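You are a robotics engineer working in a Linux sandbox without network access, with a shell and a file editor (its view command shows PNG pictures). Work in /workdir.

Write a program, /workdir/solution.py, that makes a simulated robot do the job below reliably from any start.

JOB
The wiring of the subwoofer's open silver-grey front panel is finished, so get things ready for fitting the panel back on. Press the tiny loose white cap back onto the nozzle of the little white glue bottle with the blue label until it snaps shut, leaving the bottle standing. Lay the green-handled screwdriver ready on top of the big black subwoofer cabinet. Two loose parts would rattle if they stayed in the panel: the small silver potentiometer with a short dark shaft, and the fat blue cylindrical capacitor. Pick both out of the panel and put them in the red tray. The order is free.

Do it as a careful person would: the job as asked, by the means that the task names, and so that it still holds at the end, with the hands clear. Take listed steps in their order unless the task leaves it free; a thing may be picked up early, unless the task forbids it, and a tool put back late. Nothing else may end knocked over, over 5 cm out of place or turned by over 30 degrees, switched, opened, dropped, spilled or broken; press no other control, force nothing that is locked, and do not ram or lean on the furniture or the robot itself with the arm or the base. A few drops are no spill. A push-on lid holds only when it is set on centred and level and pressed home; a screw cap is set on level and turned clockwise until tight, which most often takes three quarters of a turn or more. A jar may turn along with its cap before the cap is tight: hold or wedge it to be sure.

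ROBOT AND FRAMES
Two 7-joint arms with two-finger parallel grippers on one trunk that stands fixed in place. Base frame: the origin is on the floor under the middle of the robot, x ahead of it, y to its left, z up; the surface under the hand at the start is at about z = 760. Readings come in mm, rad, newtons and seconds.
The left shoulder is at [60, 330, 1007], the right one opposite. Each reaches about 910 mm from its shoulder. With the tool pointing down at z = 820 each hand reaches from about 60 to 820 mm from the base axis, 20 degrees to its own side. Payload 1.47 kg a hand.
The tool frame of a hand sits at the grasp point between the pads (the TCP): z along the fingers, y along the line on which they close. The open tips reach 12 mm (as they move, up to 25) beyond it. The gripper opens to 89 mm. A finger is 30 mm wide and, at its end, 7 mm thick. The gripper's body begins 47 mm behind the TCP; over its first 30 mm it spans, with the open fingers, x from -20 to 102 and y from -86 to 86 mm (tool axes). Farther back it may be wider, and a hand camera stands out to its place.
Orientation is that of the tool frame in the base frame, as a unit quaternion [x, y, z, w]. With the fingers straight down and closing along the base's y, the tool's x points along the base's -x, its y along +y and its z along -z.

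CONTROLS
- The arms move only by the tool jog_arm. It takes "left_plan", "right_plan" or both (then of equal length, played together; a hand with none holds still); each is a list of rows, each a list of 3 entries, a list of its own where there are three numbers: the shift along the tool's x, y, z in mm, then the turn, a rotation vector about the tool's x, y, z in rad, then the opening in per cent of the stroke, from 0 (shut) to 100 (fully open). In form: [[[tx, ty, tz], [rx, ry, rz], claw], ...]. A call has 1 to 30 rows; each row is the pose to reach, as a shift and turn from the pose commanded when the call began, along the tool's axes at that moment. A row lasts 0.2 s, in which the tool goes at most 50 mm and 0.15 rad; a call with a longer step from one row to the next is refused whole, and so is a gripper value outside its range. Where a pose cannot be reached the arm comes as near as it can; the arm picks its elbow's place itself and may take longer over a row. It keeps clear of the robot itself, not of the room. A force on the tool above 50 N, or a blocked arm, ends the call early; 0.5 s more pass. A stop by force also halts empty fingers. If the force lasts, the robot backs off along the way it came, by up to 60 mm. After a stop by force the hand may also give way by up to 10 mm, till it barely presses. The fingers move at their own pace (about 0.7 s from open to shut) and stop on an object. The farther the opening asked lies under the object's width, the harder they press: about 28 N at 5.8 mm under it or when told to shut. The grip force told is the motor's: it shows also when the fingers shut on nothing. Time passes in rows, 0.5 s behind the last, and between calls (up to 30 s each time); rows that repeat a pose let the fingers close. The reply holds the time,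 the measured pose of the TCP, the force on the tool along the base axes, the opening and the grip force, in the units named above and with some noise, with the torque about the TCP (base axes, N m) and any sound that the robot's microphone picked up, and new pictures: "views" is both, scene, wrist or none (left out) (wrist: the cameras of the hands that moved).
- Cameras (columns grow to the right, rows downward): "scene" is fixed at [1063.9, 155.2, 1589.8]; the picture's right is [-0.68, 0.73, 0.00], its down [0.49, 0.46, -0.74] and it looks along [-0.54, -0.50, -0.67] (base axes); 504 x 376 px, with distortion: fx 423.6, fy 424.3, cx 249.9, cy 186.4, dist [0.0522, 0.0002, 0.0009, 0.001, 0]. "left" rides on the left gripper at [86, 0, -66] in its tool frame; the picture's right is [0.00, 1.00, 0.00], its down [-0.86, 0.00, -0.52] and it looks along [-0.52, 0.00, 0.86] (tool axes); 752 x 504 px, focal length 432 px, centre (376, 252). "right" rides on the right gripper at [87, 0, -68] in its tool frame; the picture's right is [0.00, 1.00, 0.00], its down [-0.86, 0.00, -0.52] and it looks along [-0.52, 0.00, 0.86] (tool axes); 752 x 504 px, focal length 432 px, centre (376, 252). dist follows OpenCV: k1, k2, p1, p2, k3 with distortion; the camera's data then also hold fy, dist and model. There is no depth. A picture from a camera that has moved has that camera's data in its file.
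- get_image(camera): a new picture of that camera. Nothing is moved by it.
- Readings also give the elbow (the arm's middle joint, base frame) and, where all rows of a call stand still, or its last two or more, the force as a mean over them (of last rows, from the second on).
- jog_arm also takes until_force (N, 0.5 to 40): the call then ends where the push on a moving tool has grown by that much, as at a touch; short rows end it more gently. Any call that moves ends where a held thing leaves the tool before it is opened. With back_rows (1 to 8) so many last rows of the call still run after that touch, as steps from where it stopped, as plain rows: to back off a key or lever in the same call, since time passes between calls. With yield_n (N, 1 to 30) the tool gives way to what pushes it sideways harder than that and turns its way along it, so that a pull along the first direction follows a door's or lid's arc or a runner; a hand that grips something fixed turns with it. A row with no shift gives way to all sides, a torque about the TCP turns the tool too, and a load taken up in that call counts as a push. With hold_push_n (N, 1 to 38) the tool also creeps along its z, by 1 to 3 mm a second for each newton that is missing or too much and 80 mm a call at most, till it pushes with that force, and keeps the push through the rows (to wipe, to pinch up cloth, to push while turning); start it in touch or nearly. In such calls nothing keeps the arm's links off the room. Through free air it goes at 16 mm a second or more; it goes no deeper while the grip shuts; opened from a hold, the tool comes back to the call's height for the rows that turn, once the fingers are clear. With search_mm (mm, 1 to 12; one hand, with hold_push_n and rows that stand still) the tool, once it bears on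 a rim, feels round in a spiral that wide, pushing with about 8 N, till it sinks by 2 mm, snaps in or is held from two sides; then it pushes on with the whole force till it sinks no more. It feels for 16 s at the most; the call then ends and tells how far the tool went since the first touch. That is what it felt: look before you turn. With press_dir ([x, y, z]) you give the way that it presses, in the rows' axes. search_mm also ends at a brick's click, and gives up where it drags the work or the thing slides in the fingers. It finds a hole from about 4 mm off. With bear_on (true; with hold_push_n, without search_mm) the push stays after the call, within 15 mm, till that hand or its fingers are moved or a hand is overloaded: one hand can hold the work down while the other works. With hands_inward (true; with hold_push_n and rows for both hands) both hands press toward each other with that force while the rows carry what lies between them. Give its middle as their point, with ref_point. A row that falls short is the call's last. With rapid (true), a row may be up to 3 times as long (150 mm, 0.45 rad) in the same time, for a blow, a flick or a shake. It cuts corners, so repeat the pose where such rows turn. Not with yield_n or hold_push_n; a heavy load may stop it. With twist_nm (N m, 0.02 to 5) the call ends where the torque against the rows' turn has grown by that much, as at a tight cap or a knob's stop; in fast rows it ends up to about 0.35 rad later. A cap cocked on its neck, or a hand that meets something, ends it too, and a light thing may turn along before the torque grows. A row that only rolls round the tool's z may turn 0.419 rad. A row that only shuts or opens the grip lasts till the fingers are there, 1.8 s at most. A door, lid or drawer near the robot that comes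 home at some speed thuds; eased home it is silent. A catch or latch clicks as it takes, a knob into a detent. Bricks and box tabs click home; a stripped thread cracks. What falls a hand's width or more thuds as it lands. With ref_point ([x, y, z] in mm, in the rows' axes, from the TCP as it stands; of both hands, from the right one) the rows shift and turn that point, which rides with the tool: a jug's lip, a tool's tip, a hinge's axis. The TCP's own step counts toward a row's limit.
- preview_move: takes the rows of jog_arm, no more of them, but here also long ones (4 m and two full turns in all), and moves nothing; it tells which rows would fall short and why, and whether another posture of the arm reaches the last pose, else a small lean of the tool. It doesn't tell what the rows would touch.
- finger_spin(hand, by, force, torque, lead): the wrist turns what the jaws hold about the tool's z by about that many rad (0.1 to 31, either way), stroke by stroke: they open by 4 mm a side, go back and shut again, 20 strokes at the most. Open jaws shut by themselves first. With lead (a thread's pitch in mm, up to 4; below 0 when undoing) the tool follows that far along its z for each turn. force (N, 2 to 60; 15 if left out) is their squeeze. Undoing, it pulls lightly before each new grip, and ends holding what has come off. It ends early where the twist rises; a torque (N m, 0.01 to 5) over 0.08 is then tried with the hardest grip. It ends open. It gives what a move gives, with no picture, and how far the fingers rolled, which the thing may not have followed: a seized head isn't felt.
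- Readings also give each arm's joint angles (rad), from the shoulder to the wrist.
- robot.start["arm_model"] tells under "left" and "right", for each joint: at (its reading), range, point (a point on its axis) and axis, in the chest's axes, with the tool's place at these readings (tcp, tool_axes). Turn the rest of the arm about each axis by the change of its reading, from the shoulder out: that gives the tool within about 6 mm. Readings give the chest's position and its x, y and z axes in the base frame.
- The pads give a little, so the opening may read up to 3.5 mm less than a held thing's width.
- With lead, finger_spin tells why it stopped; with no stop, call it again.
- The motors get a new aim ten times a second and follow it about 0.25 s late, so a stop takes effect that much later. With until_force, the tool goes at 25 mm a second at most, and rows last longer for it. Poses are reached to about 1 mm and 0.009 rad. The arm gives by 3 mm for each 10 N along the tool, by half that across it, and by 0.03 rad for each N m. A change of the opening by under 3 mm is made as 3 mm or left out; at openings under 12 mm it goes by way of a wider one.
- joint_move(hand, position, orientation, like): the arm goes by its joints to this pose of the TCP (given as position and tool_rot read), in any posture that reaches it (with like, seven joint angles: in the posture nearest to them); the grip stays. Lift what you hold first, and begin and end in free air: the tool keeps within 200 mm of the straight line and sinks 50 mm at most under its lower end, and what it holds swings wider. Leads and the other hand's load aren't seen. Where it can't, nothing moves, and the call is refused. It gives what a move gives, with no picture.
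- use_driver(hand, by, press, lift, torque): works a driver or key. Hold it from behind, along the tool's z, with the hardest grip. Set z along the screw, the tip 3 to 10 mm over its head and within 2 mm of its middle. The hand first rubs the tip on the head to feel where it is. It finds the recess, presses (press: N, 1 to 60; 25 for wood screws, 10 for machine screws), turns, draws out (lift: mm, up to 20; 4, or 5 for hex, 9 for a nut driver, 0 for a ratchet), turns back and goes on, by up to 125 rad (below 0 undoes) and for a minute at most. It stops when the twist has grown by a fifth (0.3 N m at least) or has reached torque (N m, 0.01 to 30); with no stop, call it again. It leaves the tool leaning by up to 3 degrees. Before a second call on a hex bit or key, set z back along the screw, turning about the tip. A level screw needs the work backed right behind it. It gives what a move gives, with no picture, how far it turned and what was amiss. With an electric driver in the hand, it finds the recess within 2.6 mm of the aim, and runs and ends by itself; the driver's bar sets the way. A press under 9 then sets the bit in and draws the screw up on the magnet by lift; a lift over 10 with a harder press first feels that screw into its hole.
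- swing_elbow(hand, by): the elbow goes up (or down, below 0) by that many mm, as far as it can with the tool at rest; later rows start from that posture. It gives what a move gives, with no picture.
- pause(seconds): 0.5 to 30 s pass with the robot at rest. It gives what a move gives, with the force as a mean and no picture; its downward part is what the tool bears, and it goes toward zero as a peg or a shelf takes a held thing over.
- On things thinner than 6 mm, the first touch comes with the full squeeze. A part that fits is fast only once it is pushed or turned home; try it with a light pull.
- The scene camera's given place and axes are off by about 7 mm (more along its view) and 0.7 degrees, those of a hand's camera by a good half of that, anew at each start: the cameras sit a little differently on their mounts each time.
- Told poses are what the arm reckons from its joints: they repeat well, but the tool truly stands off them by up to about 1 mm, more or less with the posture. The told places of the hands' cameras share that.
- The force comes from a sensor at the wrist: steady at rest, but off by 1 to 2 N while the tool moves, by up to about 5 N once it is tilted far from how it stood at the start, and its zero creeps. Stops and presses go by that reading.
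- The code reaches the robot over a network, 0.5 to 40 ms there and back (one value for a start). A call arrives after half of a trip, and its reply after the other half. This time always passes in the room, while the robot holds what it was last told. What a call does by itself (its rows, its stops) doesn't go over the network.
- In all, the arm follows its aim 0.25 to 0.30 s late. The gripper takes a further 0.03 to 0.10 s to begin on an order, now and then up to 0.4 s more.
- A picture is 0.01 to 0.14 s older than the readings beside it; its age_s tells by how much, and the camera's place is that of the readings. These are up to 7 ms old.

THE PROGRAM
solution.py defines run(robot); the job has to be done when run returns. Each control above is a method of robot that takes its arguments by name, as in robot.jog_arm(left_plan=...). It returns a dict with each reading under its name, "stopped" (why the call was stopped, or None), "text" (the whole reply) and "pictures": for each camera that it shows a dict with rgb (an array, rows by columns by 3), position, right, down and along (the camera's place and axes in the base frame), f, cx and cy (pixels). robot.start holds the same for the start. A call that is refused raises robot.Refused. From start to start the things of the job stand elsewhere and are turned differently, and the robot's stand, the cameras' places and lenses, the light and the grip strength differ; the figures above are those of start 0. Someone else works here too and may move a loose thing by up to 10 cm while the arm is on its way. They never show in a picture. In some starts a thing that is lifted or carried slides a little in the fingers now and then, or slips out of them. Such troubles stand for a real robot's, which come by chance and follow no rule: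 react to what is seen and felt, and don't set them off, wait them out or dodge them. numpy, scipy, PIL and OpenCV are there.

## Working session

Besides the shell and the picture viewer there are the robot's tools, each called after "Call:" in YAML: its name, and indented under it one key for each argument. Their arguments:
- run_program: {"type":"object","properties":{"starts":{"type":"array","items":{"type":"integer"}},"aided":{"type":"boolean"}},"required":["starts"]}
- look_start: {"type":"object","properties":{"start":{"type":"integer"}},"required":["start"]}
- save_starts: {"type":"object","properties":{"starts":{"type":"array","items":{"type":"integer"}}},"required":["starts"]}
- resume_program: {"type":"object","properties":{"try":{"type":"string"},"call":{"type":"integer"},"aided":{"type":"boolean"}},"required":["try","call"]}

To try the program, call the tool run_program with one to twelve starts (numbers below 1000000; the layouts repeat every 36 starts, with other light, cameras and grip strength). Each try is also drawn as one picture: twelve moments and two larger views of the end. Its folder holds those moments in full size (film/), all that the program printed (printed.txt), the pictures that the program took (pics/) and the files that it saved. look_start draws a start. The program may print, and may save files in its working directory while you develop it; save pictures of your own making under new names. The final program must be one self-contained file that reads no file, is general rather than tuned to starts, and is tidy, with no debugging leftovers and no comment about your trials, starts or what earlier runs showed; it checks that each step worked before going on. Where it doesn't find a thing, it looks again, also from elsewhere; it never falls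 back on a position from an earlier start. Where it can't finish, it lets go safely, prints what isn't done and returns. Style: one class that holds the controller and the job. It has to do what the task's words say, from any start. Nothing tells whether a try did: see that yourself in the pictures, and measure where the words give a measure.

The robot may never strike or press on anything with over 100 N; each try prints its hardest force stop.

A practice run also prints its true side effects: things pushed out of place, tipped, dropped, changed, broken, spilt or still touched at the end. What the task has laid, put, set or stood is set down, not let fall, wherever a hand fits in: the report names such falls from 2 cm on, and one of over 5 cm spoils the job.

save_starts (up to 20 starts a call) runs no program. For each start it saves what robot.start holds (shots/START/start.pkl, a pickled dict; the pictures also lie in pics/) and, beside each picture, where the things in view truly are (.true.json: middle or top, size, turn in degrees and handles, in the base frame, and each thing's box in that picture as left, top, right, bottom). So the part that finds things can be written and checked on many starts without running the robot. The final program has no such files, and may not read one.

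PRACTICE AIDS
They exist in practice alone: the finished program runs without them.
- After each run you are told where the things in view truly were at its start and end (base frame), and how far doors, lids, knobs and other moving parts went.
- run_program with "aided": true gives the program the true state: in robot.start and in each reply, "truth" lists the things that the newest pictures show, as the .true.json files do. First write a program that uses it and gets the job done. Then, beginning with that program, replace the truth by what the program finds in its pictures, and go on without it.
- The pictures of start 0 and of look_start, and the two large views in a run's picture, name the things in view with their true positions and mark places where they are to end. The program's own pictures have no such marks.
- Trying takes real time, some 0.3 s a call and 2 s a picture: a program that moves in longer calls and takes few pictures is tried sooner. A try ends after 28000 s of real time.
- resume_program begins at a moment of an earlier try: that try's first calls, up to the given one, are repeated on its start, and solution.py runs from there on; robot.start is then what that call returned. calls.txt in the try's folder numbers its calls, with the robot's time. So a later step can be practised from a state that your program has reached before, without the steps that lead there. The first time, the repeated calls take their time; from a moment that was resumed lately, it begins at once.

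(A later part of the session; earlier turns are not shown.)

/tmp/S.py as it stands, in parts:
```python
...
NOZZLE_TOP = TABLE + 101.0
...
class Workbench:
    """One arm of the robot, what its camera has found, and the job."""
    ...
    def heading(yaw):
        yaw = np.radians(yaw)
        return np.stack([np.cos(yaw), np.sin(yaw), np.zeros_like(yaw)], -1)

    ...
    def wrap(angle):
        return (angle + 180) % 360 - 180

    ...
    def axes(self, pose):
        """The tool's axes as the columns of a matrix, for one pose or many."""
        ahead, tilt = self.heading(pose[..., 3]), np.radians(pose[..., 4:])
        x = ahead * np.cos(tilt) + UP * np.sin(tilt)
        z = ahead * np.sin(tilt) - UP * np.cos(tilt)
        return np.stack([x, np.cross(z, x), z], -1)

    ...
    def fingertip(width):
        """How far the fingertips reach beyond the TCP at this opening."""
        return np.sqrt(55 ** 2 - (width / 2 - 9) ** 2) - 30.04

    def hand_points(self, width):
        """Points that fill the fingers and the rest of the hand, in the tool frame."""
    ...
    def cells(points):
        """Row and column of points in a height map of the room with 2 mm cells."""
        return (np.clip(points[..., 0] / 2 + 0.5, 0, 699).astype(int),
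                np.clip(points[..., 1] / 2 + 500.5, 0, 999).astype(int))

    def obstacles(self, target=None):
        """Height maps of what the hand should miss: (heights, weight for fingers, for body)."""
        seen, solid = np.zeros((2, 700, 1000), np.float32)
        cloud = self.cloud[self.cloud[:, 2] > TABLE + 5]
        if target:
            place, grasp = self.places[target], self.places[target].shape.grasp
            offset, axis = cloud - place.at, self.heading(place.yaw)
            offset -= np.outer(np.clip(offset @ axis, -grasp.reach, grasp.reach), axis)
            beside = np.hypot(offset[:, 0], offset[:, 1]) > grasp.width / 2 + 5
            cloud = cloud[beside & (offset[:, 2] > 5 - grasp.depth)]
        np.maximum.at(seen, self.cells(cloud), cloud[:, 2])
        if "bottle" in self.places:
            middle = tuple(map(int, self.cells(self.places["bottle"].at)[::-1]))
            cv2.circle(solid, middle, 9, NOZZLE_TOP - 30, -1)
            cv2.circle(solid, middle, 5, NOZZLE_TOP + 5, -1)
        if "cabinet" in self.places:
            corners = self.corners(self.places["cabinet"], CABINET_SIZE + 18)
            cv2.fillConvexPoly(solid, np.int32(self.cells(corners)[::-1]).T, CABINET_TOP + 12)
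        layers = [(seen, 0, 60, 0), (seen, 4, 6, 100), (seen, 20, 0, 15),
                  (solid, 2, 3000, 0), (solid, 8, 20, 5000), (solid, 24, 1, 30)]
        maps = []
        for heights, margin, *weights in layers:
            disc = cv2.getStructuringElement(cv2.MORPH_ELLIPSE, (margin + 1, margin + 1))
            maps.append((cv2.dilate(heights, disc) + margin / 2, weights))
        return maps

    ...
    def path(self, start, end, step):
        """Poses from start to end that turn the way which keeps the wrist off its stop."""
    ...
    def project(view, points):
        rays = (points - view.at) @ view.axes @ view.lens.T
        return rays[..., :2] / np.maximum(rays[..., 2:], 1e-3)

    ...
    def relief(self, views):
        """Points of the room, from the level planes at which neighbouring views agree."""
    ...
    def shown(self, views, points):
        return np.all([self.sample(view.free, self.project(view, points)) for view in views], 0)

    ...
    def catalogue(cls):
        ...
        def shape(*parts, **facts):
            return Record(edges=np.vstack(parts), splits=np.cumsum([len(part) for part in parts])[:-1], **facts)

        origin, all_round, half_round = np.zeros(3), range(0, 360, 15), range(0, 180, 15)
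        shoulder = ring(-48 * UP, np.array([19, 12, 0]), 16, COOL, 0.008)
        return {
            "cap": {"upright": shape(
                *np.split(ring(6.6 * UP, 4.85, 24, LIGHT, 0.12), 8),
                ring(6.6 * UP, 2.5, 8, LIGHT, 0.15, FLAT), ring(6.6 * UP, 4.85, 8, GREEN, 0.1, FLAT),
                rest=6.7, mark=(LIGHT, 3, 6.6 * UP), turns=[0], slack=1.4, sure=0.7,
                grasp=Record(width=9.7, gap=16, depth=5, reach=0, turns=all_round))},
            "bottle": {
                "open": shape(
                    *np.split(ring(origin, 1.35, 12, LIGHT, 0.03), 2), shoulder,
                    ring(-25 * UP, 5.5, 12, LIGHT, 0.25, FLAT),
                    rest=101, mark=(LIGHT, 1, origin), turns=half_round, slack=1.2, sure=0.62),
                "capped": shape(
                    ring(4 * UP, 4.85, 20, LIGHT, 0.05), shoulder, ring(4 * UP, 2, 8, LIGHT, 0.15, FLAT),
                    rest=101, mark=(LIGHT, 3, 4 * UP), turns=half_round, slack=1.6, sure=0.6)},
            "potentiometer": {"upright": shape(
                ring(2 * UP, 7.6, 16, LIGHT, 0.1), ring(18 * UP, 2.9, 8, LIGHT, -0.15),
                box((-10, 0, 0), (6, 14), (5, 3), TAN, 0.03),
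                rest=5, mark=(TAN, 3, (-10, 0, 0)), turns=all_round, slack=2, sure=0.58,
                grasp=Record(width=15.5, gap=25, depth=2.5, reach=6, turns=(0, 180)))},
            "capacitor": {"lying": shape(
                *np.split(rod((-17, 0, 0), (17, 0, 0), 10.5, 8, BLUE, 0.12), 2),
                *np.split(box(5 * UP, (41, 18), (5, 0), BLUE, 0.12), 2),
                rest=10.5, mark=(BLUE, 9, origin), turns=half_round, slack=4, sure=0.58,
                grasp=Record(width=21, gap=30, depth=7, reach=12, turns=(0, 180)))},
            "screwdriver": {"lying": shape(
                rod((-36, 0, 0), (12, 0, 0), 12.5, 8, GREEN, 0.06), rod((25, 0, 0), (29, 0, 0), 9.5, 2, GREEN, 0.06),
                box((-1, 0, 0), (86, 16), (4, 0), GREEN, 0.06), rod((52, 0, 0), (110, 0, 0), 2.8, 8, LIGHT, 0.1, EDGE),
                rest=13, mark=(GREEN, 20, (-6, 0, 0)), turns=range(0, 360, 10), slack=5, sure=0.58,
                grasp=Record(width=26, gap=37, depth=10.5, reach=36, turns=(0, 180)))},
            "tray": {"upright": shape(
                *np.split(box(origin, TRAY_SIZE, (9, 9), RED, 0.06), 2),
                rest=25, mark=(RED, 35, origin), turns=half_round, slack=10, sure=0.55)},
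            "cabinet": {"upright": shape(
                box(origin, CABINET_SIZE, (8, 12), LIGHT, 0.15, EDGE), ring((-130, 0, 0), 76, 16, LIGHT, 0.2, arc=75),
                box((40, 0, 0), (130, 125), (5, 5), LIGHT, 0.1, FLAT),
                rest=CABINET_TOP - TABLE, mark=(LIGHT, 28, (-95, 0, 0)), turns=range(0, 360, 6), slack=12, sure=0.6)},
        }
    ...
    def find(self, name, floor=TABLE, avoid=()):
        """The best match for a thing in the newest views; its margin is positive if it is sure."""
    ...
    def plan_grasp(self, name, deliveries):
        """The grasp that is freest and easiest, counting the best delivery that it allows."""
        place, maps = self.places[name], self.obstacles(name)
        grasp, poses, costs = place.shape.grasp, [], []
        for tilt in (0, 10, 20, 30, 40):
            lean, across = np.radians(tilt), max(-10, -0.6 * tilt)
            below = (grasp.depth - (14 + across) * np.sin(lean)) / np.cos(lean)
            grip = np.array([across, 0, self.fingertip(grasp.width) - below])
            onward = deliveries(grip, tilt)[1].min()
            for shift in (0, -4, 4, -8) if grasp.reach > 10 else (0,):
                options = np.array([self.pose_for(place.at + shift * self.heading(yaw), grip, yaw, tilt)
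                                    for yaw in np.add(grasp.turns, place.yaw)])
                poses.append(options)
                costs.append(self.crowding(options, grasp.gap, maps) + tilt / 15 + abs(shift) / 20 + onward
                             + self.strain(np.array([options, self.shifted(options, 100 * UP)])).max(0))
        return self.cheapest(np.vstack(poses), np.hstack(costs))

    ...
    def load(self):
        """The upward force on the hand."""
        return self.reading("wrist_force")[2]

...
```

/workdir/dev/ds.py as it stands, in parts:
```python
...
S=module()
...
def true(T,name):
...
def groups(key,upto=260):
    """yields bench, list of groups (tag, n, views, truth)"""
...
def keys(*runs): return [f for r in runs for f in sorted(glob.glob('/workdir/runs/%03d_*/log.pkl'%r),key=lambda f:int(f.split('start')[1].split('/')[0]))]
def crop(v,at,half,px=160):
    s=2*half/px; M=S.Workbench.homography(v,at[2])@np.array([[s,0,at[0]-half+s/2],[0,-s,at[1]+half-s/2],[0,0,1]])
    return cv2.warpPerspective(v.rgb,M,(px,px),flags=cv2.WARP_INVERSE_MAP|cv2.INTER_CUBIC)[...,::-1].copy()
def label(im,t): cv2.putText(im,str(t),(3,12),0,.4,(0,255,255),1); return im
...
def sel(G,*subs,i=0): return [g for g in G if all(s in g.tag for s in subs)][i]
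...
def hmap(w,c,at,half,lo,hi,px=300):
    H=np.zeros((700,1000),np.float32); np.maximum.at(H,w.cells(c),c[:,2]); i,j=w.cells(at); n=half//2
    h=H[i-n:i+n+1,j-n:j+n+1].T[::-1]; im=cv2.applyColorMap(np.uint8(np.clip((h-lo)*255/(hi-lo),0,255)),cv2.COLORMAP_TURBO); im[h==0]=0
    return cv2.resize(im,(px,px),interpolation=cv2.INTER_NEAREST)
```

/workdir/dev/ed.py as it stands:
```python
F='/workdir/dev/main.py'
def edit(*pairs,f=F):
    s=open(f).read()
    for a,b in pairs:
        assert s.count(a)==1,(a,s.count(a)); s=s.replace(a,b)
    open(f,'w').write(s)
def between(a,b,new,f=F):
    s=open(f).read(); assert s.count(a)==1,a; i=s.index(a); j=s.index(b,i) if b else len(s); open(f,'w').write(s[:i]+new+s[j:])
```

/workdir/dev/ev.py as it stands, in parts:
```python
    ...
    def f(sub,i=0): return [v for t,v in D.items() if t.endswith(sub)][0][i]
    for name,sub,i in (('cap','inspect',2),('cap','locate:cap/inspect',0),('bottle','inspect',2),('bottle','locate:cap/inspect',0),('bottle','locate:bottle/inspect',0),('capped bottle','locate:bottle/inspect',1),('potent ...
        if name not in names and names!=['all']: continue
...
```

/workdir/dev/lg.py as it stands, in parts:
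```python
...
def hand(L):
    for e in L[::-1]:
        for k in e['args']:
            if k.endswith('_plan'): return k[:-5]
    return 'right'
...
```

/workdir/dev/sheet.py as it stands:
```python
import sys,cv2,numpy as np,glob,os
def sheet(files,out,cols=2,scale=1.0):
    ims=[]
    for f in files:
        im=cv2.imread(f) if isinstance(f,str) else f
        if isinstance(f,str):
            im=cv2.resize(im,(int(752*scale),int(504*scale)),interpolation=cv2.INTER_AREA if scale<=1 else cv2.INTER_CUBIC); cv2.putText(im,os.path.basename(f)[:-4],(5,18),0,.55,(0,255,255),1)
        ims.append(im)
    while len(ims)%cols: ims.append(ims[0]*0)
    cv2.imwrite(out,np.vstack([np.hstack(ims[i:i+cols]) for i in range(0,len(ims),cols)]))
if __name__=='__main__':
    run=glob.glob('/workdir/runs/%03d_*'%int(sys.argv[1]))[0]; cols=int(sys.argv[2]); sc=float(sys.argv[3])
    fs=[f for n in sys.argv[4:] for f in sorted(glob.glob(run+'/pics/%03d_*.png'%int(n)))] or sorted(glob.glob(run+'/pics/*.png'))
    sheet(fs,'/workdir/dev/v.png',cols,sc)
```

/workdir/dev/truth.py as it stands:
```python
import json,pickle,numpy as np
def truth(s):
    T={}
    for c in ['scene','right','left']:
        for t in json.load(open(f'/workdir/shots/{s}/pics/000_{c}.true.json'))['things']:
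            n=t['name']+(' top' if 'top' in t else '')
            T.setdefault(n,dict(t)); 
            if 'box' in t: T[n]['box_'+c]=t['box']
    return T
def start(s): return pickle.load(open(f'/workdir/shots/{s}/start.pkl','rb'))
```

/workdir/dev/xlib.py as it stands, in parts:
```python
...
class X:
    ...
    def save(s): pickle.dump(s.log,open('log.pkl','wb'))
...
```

```bash
cd /workdir/dev && cat > t.py <<'E'
from ds import *
ims=[]
for k in keys(7,8,9):
    w,G=groups(k,80)
    out=[]
    for g in G:
        if 'locate:bottle' in g.tag and len(g.views)==3 and g.views[0].at[2]<1100:
            w.views=g.views; p=w.find('bottle'); t=true(g.T,'bottle')
            out.append('%.0f (%.2f)'%((p.yaw-t.yaw+90)%180-90,p.margin))
    print(k.split('/')[-2],out)
E
time python3 t.py; cat e4.py | head -50
```

```text
007_start0 ['-1 (0.12)', '0 (0.19)']
007_start17 ['1 (0.12)', '1 (0.18)']
008_start1 ['4 (0.09)', '-3 (0.16)']
008_start2 ['-1 (0.09)', '3 (0.13)']
008_start3 ['-1 (0.11)', '5 (0.19)']
008_start4 ['-1 (0.11)', '-2 (0.17)']
008_start5 ['-3 (0.13)', '-3 (0.18)']
008_start6 ['4 (0.11)', '-0 (0.18)']
008_start8 ['-1 (0.09)', '-2 (0.13)']
008_start9 ['-1 (0.13)', '-0 (0.19)']
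008_start11 ['-1 (0.14)', '-3 (0.19)']
008_start12 ['-0 (0.08)', '-0 (0.14)']
008_start13 ['1 (0.11)', '-3 (0.18)']
008_start14 ['1 (0.13)', '0 (0.20)']
009_start15 ['5 (0.10)', '4 (0.18)']
009_start16 ['1 (0.13)', '-8 (0.19)']
009_start18 ['9 (-0.11)', '-7 (0.09)', '3 (0.18)']
009_start19 ['-1 (0.08)', '2 (0.14)']
def run(robot):
    x=X(robot); x.log.append(('start',robot.start))
    T={t['name']:t for t in robot.start['truth']}
    sd=T['green screwdriver']; a=np.radians(sd['yaw']); u=np.array([np.cos(a),np.sin(a),0]); v=np.array([-u[1],u[0],0])
    cap=sd['centre']-25*u-40*v; handle=sd['centre']-42*u
    noz=np.array(T['instant glue bottle']['centre']); noz[2]=861
    C=np.array(T['blue capacitor']['centre']); pot=np.array(T['loose potentiometer']['centre']); tray=T['red scrap tray']; tray=np.array(tray.get('top',tray.get('centre'))); cab=T['subwoofer cabinet']['centre']+np.array([0,0,115.])
    h='left' if cap[1]>-200 else 'right'; m=robot.start['arm_model'][h]; o='left' if h=='right' else 'right'
    Z=np.array([0,0,1.])
    def jm(h,p,R):
        q,e=ik(robot.start['arm_model'][h],p-[0,0,1007],R)
        r=x.note(robot.joint_move(hand=h,position=list(p),orientation=list(Rot.from_matrix(R).as_quat()),like=list(q[0])),'jm',h); print(q.round(2),r[h+'_joint angles'])
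    def vp(t,dist,dyaw=0,tilts=(31,22,40,12,50,0,60,-10,70)):
        d=t-m['point'][0]; az=np.degrees(np.arctan2(d[1],d[0]))
        for tilt in tilts:
            R=frame(az+dyaw,tilt); p=t-R@np.array([-.518,0,.855])*dist-R@np.array([87,0,-67.])
            q,e=ik(m,p-[0,0,1007],R)
            if e[0]<.5 and .8<q[0,3]<2.6: break
        print('tilt',tilt); return p,R
    def triple(p,R,b,tag):
        x.go(h,p,R,tag=tag+'0',views='wrist',hold=2)
        out=np.cross(Z,R[:,1])
        x.go(h,p+b*(.7*R[:,1]-.7*out),R,tag=tag+'1',views='wrist',hold=2,step=25)
        x.go(h,p+b*(-.7*R[:,1]-.7*out),R,tag=tag+'2',views='wrist',hold=2,step=25)
    try:
        sg=1 if o=='left' else -1
        jm(o,np.array([300,sg*560,1200.]),frame(sg*45,0))
        mid=(C+handle)/2
        p,R=vp(mid,400); jm(h,p,R); triple(p,R,55,'s')
        x.go(h,*vp(mid,400,-70,(15,25,35,45,5)),tag='c0',views='wrist',hold=2)
        x.go(h,*vp(mid,400,70,(15,25,35,45,5)),tag='c1',views='wrist',hold=2)
        x.go(h,*vp(cab,330,0,(45,55,65)),tag='cab',views='wrist',hold=2)
        x.go(h,*vp(tray,400),tag='tray',views='wrist',hold=2)
        p,R=vp((C+pot)/2,230); x.go(h,np.r_[p[:2],1100],R,tag='hi'); triple(p,R,30,'p')
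        p,R=vp((cap+handle)/2,260); triple(p,R,30,'h')
        p,R=vp(noz,170); x.go(h,p,R,tag='n',views='wrist',hold=2)
    finally: x.save()
real	0m49.801s
user	0m48.171s
sys	0m2.110s
```

```bash
cd /workdir/dev && cat > t.py <<'E'
from ds import *
ims=[]
for k in ('8:12','9:19','7:17'):
    w,G=groups(k,120)
    for g in G:
        if 'pick:screwdriver' in g.tag or 'pick:cap' in g.tag and 'capa' not in g.tag:
            v=g.views[0]; im=v.rgb[...,::-1].copy(); t=true(g.T,'bottle')
            for z in (813,820,830,840,850,861):
                p=w.project(v,np.r_[t.at[:2],z]).astype(int); cv2.circle(im,tuple(map(int,p)),2,(0,0,255),-1)
            ims.append(label(im,k+' %d'%g.n))
print(len(ims))
cv2.imwrite('v.png',np.vstack([np.hstack([ims[i],ims[i+2]]) for i in (0,4,8)]))
E
python3 t.py
```

```text
12
```

View /workdir/dev/v.png

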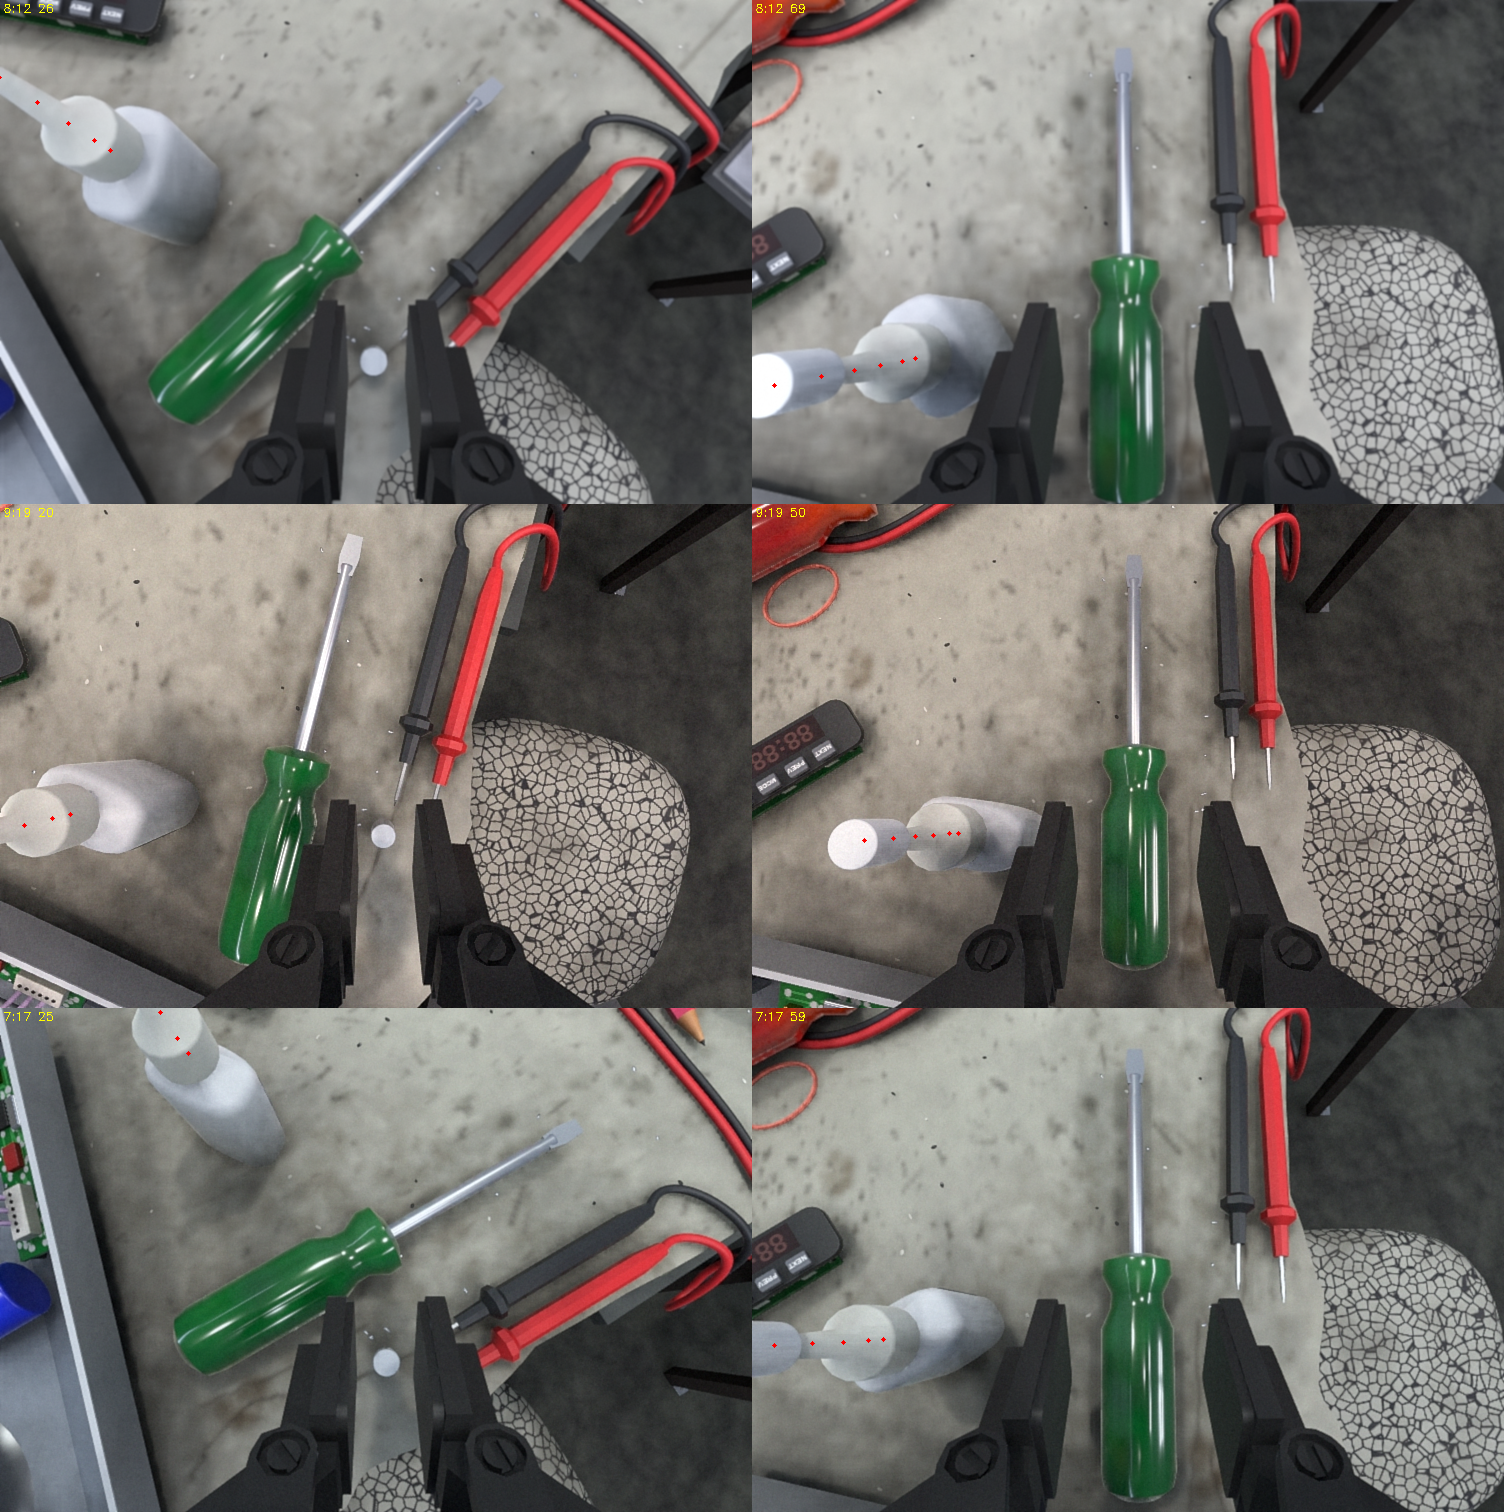

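```bash
cd /workdir/dev && python3 - <<'E'
from ed import *
edit(('''            middle = tuple(map(int, self.cells(self.places["bottle"].at)[::-1]))
            cv2.circle(solid, middle, 9, NOZZLE_TOP - 30, -1)
            cv2.circle(solid, middle, 5, NOZZLE_TOP + 5, -1)
''','''            bottle = self.places["bottle"]
            middle = tuple(map(int, self.cells(bottle.at)[::-1]))
            for half_axes, top in (((6, 9), -39), ((5, 5), -23), ((3, 3), 5)):
                cv2.ellipse(solid, middle, half_axes, -bottle.yaw, 0, 360, NOZZLE_TOP + top, -1)
'''),('for shift in (0, -4, 4, -8) if grasp.reach > 10 else (0,):','for shift in [shift for shift in (0, -4, 4, -8, -14, -20) if abs(shift) <= grasp.reach * 0.65]:'))
E
cat > t.py <<'E'
from ds import *
from truth import truth,start
w0,G=groups('9:19',80)
for s in (12,17,19,22,28,33,24,20,5,25,23,30,0):
    T=truth(s); w=S.Workbench(Record(start=start(s)))
    for n in ('bottle','screwdriver','cabinet'):
        p=true(T,n); p.shape=list(w.shapes[n].values())[0]; w.places[n]=p
    w.hand='left' if w.places['bottle'].at[1]>0 else 'right'
    out=[]
    def ch(poses,cost): out.append((poses[cost.argmin()],cost.min())); return out[-1][0]
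    w.cheapest=ch
    p=w.plan_grasp('screwdriver',w.cabinet_poses); sd=w.places['screwdriver']
    tip=p[:3]+w.axes(p)@[0,0,w.fingertip(26)]
    print(s,w.hand,'yaw %.0f tilt %.0f tip along %.0f cost %.1f'%(w.wrap(p[3]-sd.yaw),p[4],(tip-sd.at)@w.heading(sd.yaw),out[-1][1]))
maps=w.obstacles(); H=maps[3][0]; i,j=w.cells(w.places['bottle'].at); print(w.places['bottle'].yaw); print((H[i-11:i+12,j-11:j+12]>800).astype(int))
E
python3 t.py
```

```text
12 left yaw 0 tilt 30 tip along -6 cost 6.9
17 left yaw 0 tilt 40 tip along 0 cost 5.9
19 right yaw 0 tilt 40 tip along -6 cost 8.1
22 left yaw 0 tilt 30 tip along -6 cost 5.2
28 left yaw 0 tilt 40 tip along -6 cost 5.5
33 left yaw 0 tilt 30 tip along -6 cost 5.0
24 left yaw 0 tilt 30 tip along -6 cost 3.9
20 right yaw 0 tilt 30 tip along -6 cost 3.7
5 right yaw 0 tilt 20 tip along -7 cost 6.7
25 left yaw 0 tilt 20 tip along -7 cost 3.4
23 right yaw 0 tilt 40 tip along 14 cost 9.4
30 left yaw 0 tilt 30 tip along -0 cost 3.3
0 right yaw 0 tilt 30 tip along 14 cost 2.4
118.0
[[0 0 0 0 0 0 0 0 0 0 0 0 0 0 0 0 0 0 0 0 0 0 0]
 [0 0 0 0 0 0 0 0 0 0 0 0 0 0 0 0 0 0 0 0 0 0 0]
 [0 0 0 0 0 0 0 0 0 0 0 0 0 0 0 0 0 0 0 0 0 0 0]
 [0 0 0 0 0 0 0 0 0 0 0 0 1 1 1 1 0 0 0 0 0 0 0]
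 [0 0 0 0 0 0 0 0 0 1 1 1 1 1 1 1 1 0 0 0 0 0 0]
 [0 0 0 0 0 0 0 0 1 1 1 1 1 1 1 1 1 1 1 0 0 0 0]
 [0 0 0 0 0 0 0 1 1 1 1 1 1 1 1 1 1 1 1 1 0 0 0]
 [0 0 0 0 0 0 1 1 1 1 1 1 1 1 1 1 1 1 1 1 1 0 0]
 [0 0 0 0 0 1 1 1 1 1 1 1 1 1 1 1 1 1 1 1 1 0 0]
 [0 0 0 0 1 1 1 1 1 1 1 1 1 1 1 1 1 1 1 1 1 0 0]
 [0 0 0 1 1 1 1 1 1 1 1 1 1 1 1 1 1 1 1 1 1 0 0]
 [0 0 1 1 1 1 1 1 1 1 1 1 1 1 1 1 1 1 1 1 1 0 0]
 [0 0 1 1 1 1 1 1 1 1 1 1 1 1 1 1 1 1 1 1 0 0 0]
 [0 0 1 1 1 1 1 1 1 1 1 1 1 1 1 1 1 1 1 1 0 0 0]
 [0 0 1 1 1 1 1 1 1 1 1 1 1 1 1 1 1 1 1 0 0 0 0]
 [0 0 1 1 1 1 1 1 1 1 1 1 1 1 1 1 1 1 0 0 0 0 0]
 [0 0 0 1 1 1 1 1 1 1 1 1 1 1 1 1 1 0 0 0 0 0 0]
 [0 0 0 0 1 1 1 1 1 1 1 1 1 1 1 1 0 0 0 0 0 0 0]
 [0 0 0 0 0 1 1 1 1 1 1 1 1 0 0 0 0 0 0 0 0 0 0]
 [0 0 0 0 0 0 0 0 1 1 0 0 0 0 0 0 0 0 0 0 0 0 0]
 [0 0 0 0 0 0 0 0 0 0 0 0 0 0 0 0 0 0 0 0 0 0 0]
 [0 0 0 0 0 0 0 0 0 0 0 0 0 0 0 0 0 0 0 0 0 0 0]
 [0 0 0 0 0 0 0 0 0 0 0 0 0 0 0 0 0 0 0 0 0 0 0]]
```

```bash
cd /workdir/dev && cat > t.py <<'E'
from ds import *
ims=[]
for k in ('8:12','9:19','7:17','8:14','9:16','8:3'):
    w,G=groups(k,50); g=sel(G,'locate:cap/'); t=true(g.T,'cap'); c=w.relief(g.views)
    ims.append(np.vstack([label(crop(g.views[0],np.r_[t.at[:2],763],50,300),k),hmap(w,c,t.at,50,757,772)]))
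cv2.imwrite('v.png',np.hstack(ims))
E
python3 t.py
```

```text
(no output)
```

View /workdir/dev/v.png

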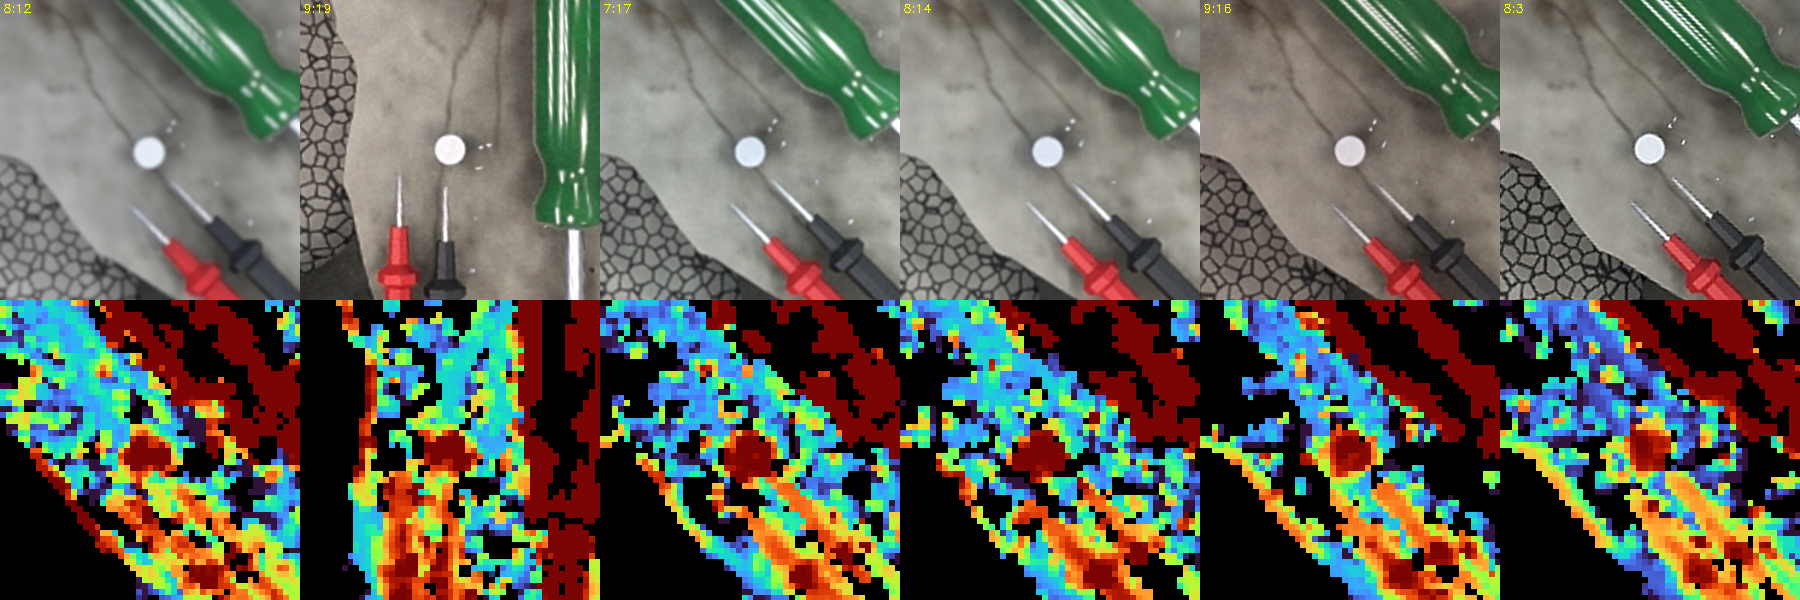

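```bash
cd /workdir/dev && python3 - <<'E'
from ed import *
edit(('for shift in [shift for shift in (0, -4, 4, -8, -14, -20) if abs(shift) <= grasp.reach * 0.65]:','for shift in grasp.shifts if grasp.reach or not tilt else [0]:'),
('depth=5, reach=0, turns=all_round','depth=5, reach=0, turns=all_round, shifts=(0, -7, 7)'),
('depth=2.5, reach=6, turns=(0, 180)','depth=2.5, reach=6, turns=(0, 180), shifts=[0]'),
('depth=7, reach=12, turns=(0, 180)','depth=7, reach=12, turns=(0, 180), shifts=(0, -4, 4, -8)'),
('depth=10.5, reach=36, turns=(0, 180)','depth=10.5, reach=36, turns=(0, 180), shifts=(0, 5, -6, -13, -20)'))
E
cat > plans.py <<'E'
from ds import *
name=sys.argv[1]; ims=[]
for k in (keys(*map(int,sys.argv[2:])) if ':' not in sys.argv[2] else sys.argv[2:]):
    w,G=groups(k,110 if name!='cap' else 50)
    gs=[g for g in G if len(g.views)==3 and g.tag!='start']
    g=[g for g in gs if 'locate:%s/'%name in g.tag][0]
    fn='/tmp/cloud_%s_%s.npy'%(k.replace('/','_'),name)
    if os.path.exists(fn): w.cloud=np.load(fn)
    else:
        for x in gs:
            if x.n<=g.n: w.cloud=np.vstack([w.cloud[~w.shown(x.views,w.cloud)],w.relief(x.views)])
        np.save(fn,w.cloud)
    for n in ('bottle',name,'cabinet','tray'):
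        p=true(g.T,n); p.shape=list(w.shapes[n].values())[0]; w.places[n]=p
    out=[]
    def ch(poses,cost): out.append((poses[cost.argmin()],cost.min())); return out[-1][0]
    w.cheapest=ch; t0=time.time()
    p=w.plan_grasp(name,{'cap':w.nozzle_poses,'screwdriver':w.cabinet_poses}.get(name,S.partial(w.tray_poses,name))); sd=true(g.T,'screwdriver'); o=w.places[name]
    tip=p[:3]+w.axes(p)@[0,0,w.fingertip(o.shape.grasp.width)]
    txt='%s %s y%.0f t%.0f s%.0f c%.1f'%(k.split('/')[-2][-7:] if '/' in k else k,w.hand[0],w.wrap(p[3]-sd.yaw),p[4],(tip-o.at)@w.heading(p[3]),out[-1][1]); print(txt,'%.1fs'%(time.time()-t0))
    half=40 if name=='cap' else 70; z=o.at[2]
    im=crop(g.views[0],o.at,half,260); F=w.hand_points(o.shape.grasp.gap)[0]; F=F[F[:,2]>F[:,2].max()-1]; F=p[:3]+F@w.axes(p).T-o.at
    for x,y,_ in F: cv2.circle(im,(int(130+x/half*130),int(130-y/half*130)),2,(255,0,255),-1)
    ims.append(label(im,txt))
while len(ims)%6: ims.append(ims[0]*0)
cv2.imwrite('v.png',np.vstack([np.hstack(ims[i:i+6]) for i in range(0,len(ims),6)]))
E
time python3 plans.py cap 7 8 9
```

```text
_start0 r y-180 t20 s11 c9.3 0.6s
start17 l y-15 t40 s10 c8.8 0.5s
_start1 l y90 t30 s10 c4.6 0.5s
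_start2 r y165 t10 s7 c6.3 0.5s
_start3 l y-15 t30 s10 c8.0 0.5s
_start4 r y0 t0 s-7 c4.0 0.5s
_start5 r y150 t10 s7 c10.8 0.5s
_start6 l y-45 t30 s10 c4.3 0.5s
_start8 l y-45 t30 s10 c8.2 0.6s
_start9 l y45 t30 s10 c6.2 0.5s
start11 r y150 t30 s10 c6.1 0.5s
start12 l y90 t40 s10 c7.9 0.5s
start13 l y-15 t30 s10 c4.0 0.5s
start14 l y75 t30 s10 c8.5 0.5s
start15 l y-45 t30 s10 c7.5 0.5s
start16 l y15 t20 s11 c5.7 0.5s
start18 l y15 t20 s11 c5.0 0.5s
start19 r y30 t30 s10 c14.6 0.5s
real	1m45.421s
user	2m14.632s
sys	0m10.117s
```

View /workdir/dev/v.png

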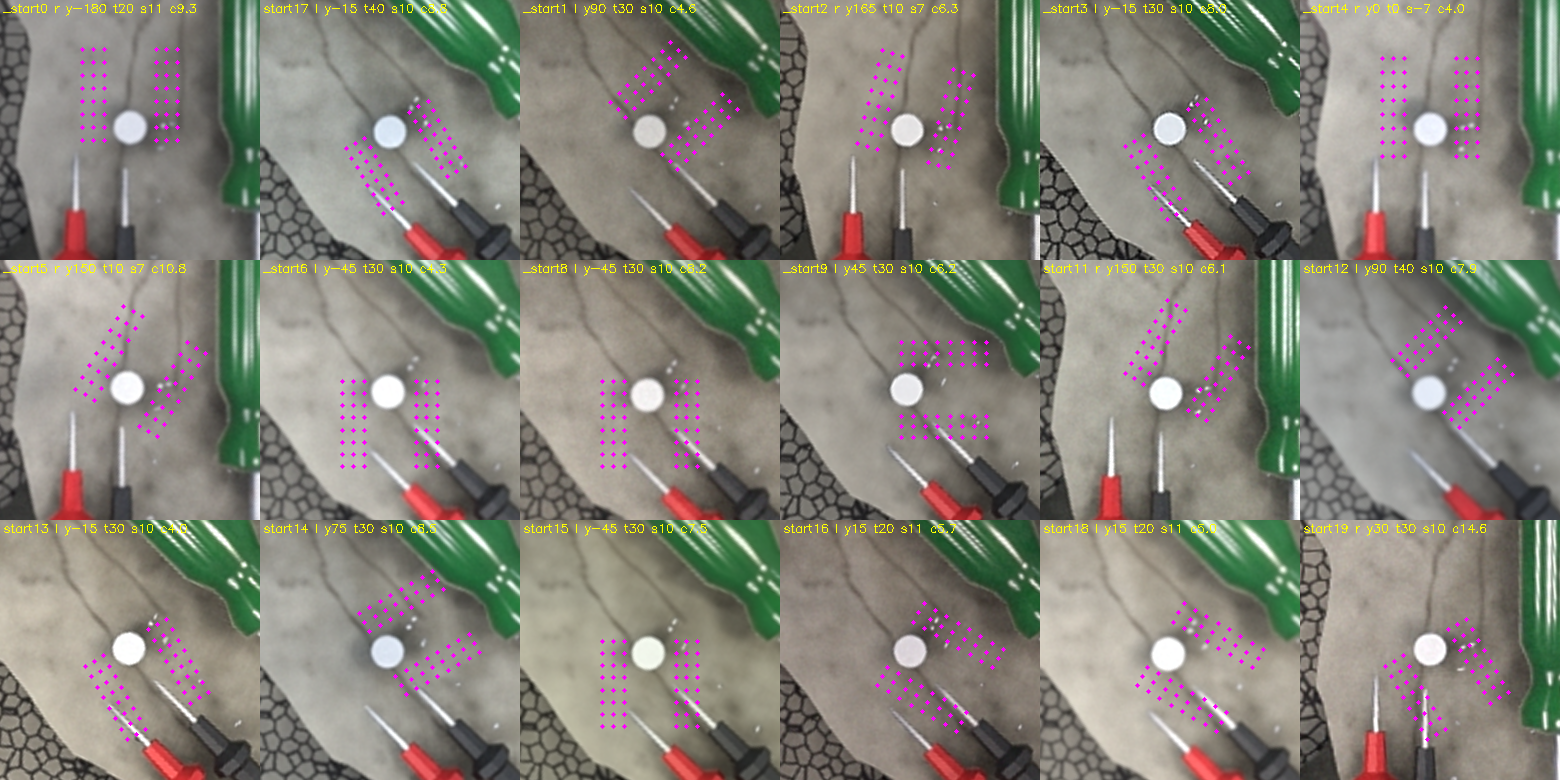

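```bash
cd /workdir/dev && cat > tilts.py <<'E'
from ds import *
from scipy.spatial.transform import Rotation as R
for k in keys(*map(int,sys.argv[1:])):
    L,_=load(k); h=hand(L); o=[]
    for e in L:
        if e['stack'] and e['stack'][-1]=='set_opening' and 'pick' in e['stack'][-2]:
            x,y,z=R.from_quat(e['reply'][h+'_tool_rot']).as_matrix().T; o.append('%s %.0f'%(e['stack'][-2][5:9],np.degrees(np.arctan2(x[2],-z[2]))))
    print(k.split('/')[-2],h,o)
E
python3 tilts.py 7 8 9; python3 ana.py 8 9 | cut -c1-260
```

```text
007_start0 right ['cap 20', 'scre 20', 'capa 30', 'pote 20']
007_start17 left ['cap 40', 'scre 40', 'capa 10', 'pote 40']
008_start1 left ['cap 30', 'scre 40', 'capa 10', 'pote 20']
008_start2 right ['cap 20', 'scre 20', 'capa 30', 'pote 20']
008_start3 left ['cap 40', 'scre 40', 'capa 10', 'pote 10']
008_start4 right ['cap 30', 'scre 40', 'capa 20', 'pote 20']
008_start5 right ['cap 30', 'scre 40', 'capa 40', 'pote 20']
008_start6 left ['cap 40', 'scre 20', 'capa -0', 'pote 40']
008_start8 left ['cap 40', 'scre 20', 'capa -0', 'pote 20']
008_start9 left ['cap 20', 'scre 30', 'capa 10', 'pote 40']
008_start11 right ['cap 20', 'scre 30', 'capa 30', 'pote 20']
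008_start12 left ['cap 40', 'scre 40', 'capa 10', 'pote 10']
008_start13 left ['cap 30', 'scre 30', 'capa 10', 'pote 40']
008_start14 left ['cap 40', 'scre 40', 'capa 20', 'pote 40']
009_start15 left ['cap 30', 'scre 30', 'pote 30', 'capa 30']
009_start16 left ['cap 30', 'scre 30', 'pote 20', 'capa 10']
009_start18 left ['cap 30', 'pote 20', 'capa 10']
009_start19 right ['cap 30', 'scre 40', 'pote 20', 'capa 10']
008_start1 l ++++ touch 1 F9@42 snap@42(9N)
008_start2 r ++++ touch 1 F7@38 snap@38(7N); sd slid@59 [-1.2 -0.4  3.4  3. ]; sd slid@60 [-1.8  0.7  5.5  1. ]; sd slid@63 [-2.1  0.2  3.5 -2. ]
008_start3 l ++++ touch 1 F16@46 snap@46(16N); sd slid@74 [-3.8 -0.3  4.1  0. ]; C slid@102 [-0.7  0.5  1.6  5. ]; pot slid@125 [-1.  -0.1 10.3 -4. ]
008_start4 r ++++ touch 1 F6@38 snap@38(6N); sd slid@59 [-2.5 -0.5  3.8  0. ]; pot moved@78 [ 0. -3.  6.]; C moved@78 [ 0. -2. -2.]; panel moved@78 [ 0. -3.  2.]; pot moved@80 [ 0.  3. -6.]; panel moved@80 [ 0.  3. -2.]; pot slid@109 [ 0.6 -0.2  2.1 -4. ]
008_start5 r ++++ touch 1 F11@39 snap@39(11N)
008_start6 l ++++ touch 1 F14@44 snap@44(14N)
008_start8 l ++++ touch 1 F8@41 snap@41(8N); bot moved@46 [ 2. -2.  0.]; pot slid@123 [ 0.3  0.9  2.4 -2. ]
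008_start9 l ++++ touch 1 F12@44 snap@44(12N)
008_start11 r -+++ touch 1 F13@41 snap@41(13N); sd slid@66 [ 0.9 -1.8  1.2  0. ]; C slid@89 [-1.7  1.1 -0.2  1. ]; pot slid@116 [-0.9  2.5  0.6  1. ]
008_start12 l ++++ touch 1 F18@46 snap@46(17N); sd slid@75 [-1.8 -0.3  2.3  0. ]; C slid@99 [-0.1 -0.3  1.5  4. ]; pot slid@124 [ 0.6  0.9 12.2 -1. ]
008_start13 l -+++ touch 1 F13@44 snap@44(13N); sd slid@70 [-1.8  0.4  4.   1. ]
008_start14 l ++++ touch 1 F14@45 snap@45(14N); pot moved@93 [ 2. -2.  7.]; C moved@93 [ 3. -2. -2.]; panel moved@93 [ 2. -2.  2.]; pot moved@95 [-2.  2. -7.]; panel moved@95 [-2.  2. -2.]; C slid@97 [-1.  -0.1  1.9 -2. ]
009_start15 l ++++ touch 1 F13@38 snap@38(13N); pot slid@94 [-2.1 -1.5  1.   0. ]
009_start16 l ++++ touch 1 F9@35 bp moved@22 [-3. -1.  4.]; bp moved@23 [ 2.  1. -2.]; snap@35(9N)
009_start18 l +-++ touch 1 F9@43 bp moved@30 [-3. -2.  4.]; bp moved@32 [ 2.  1. -4.]; snap@43(9N)
009_start19 r ++++ touch 1 F14@35 snap@35(14N)
```

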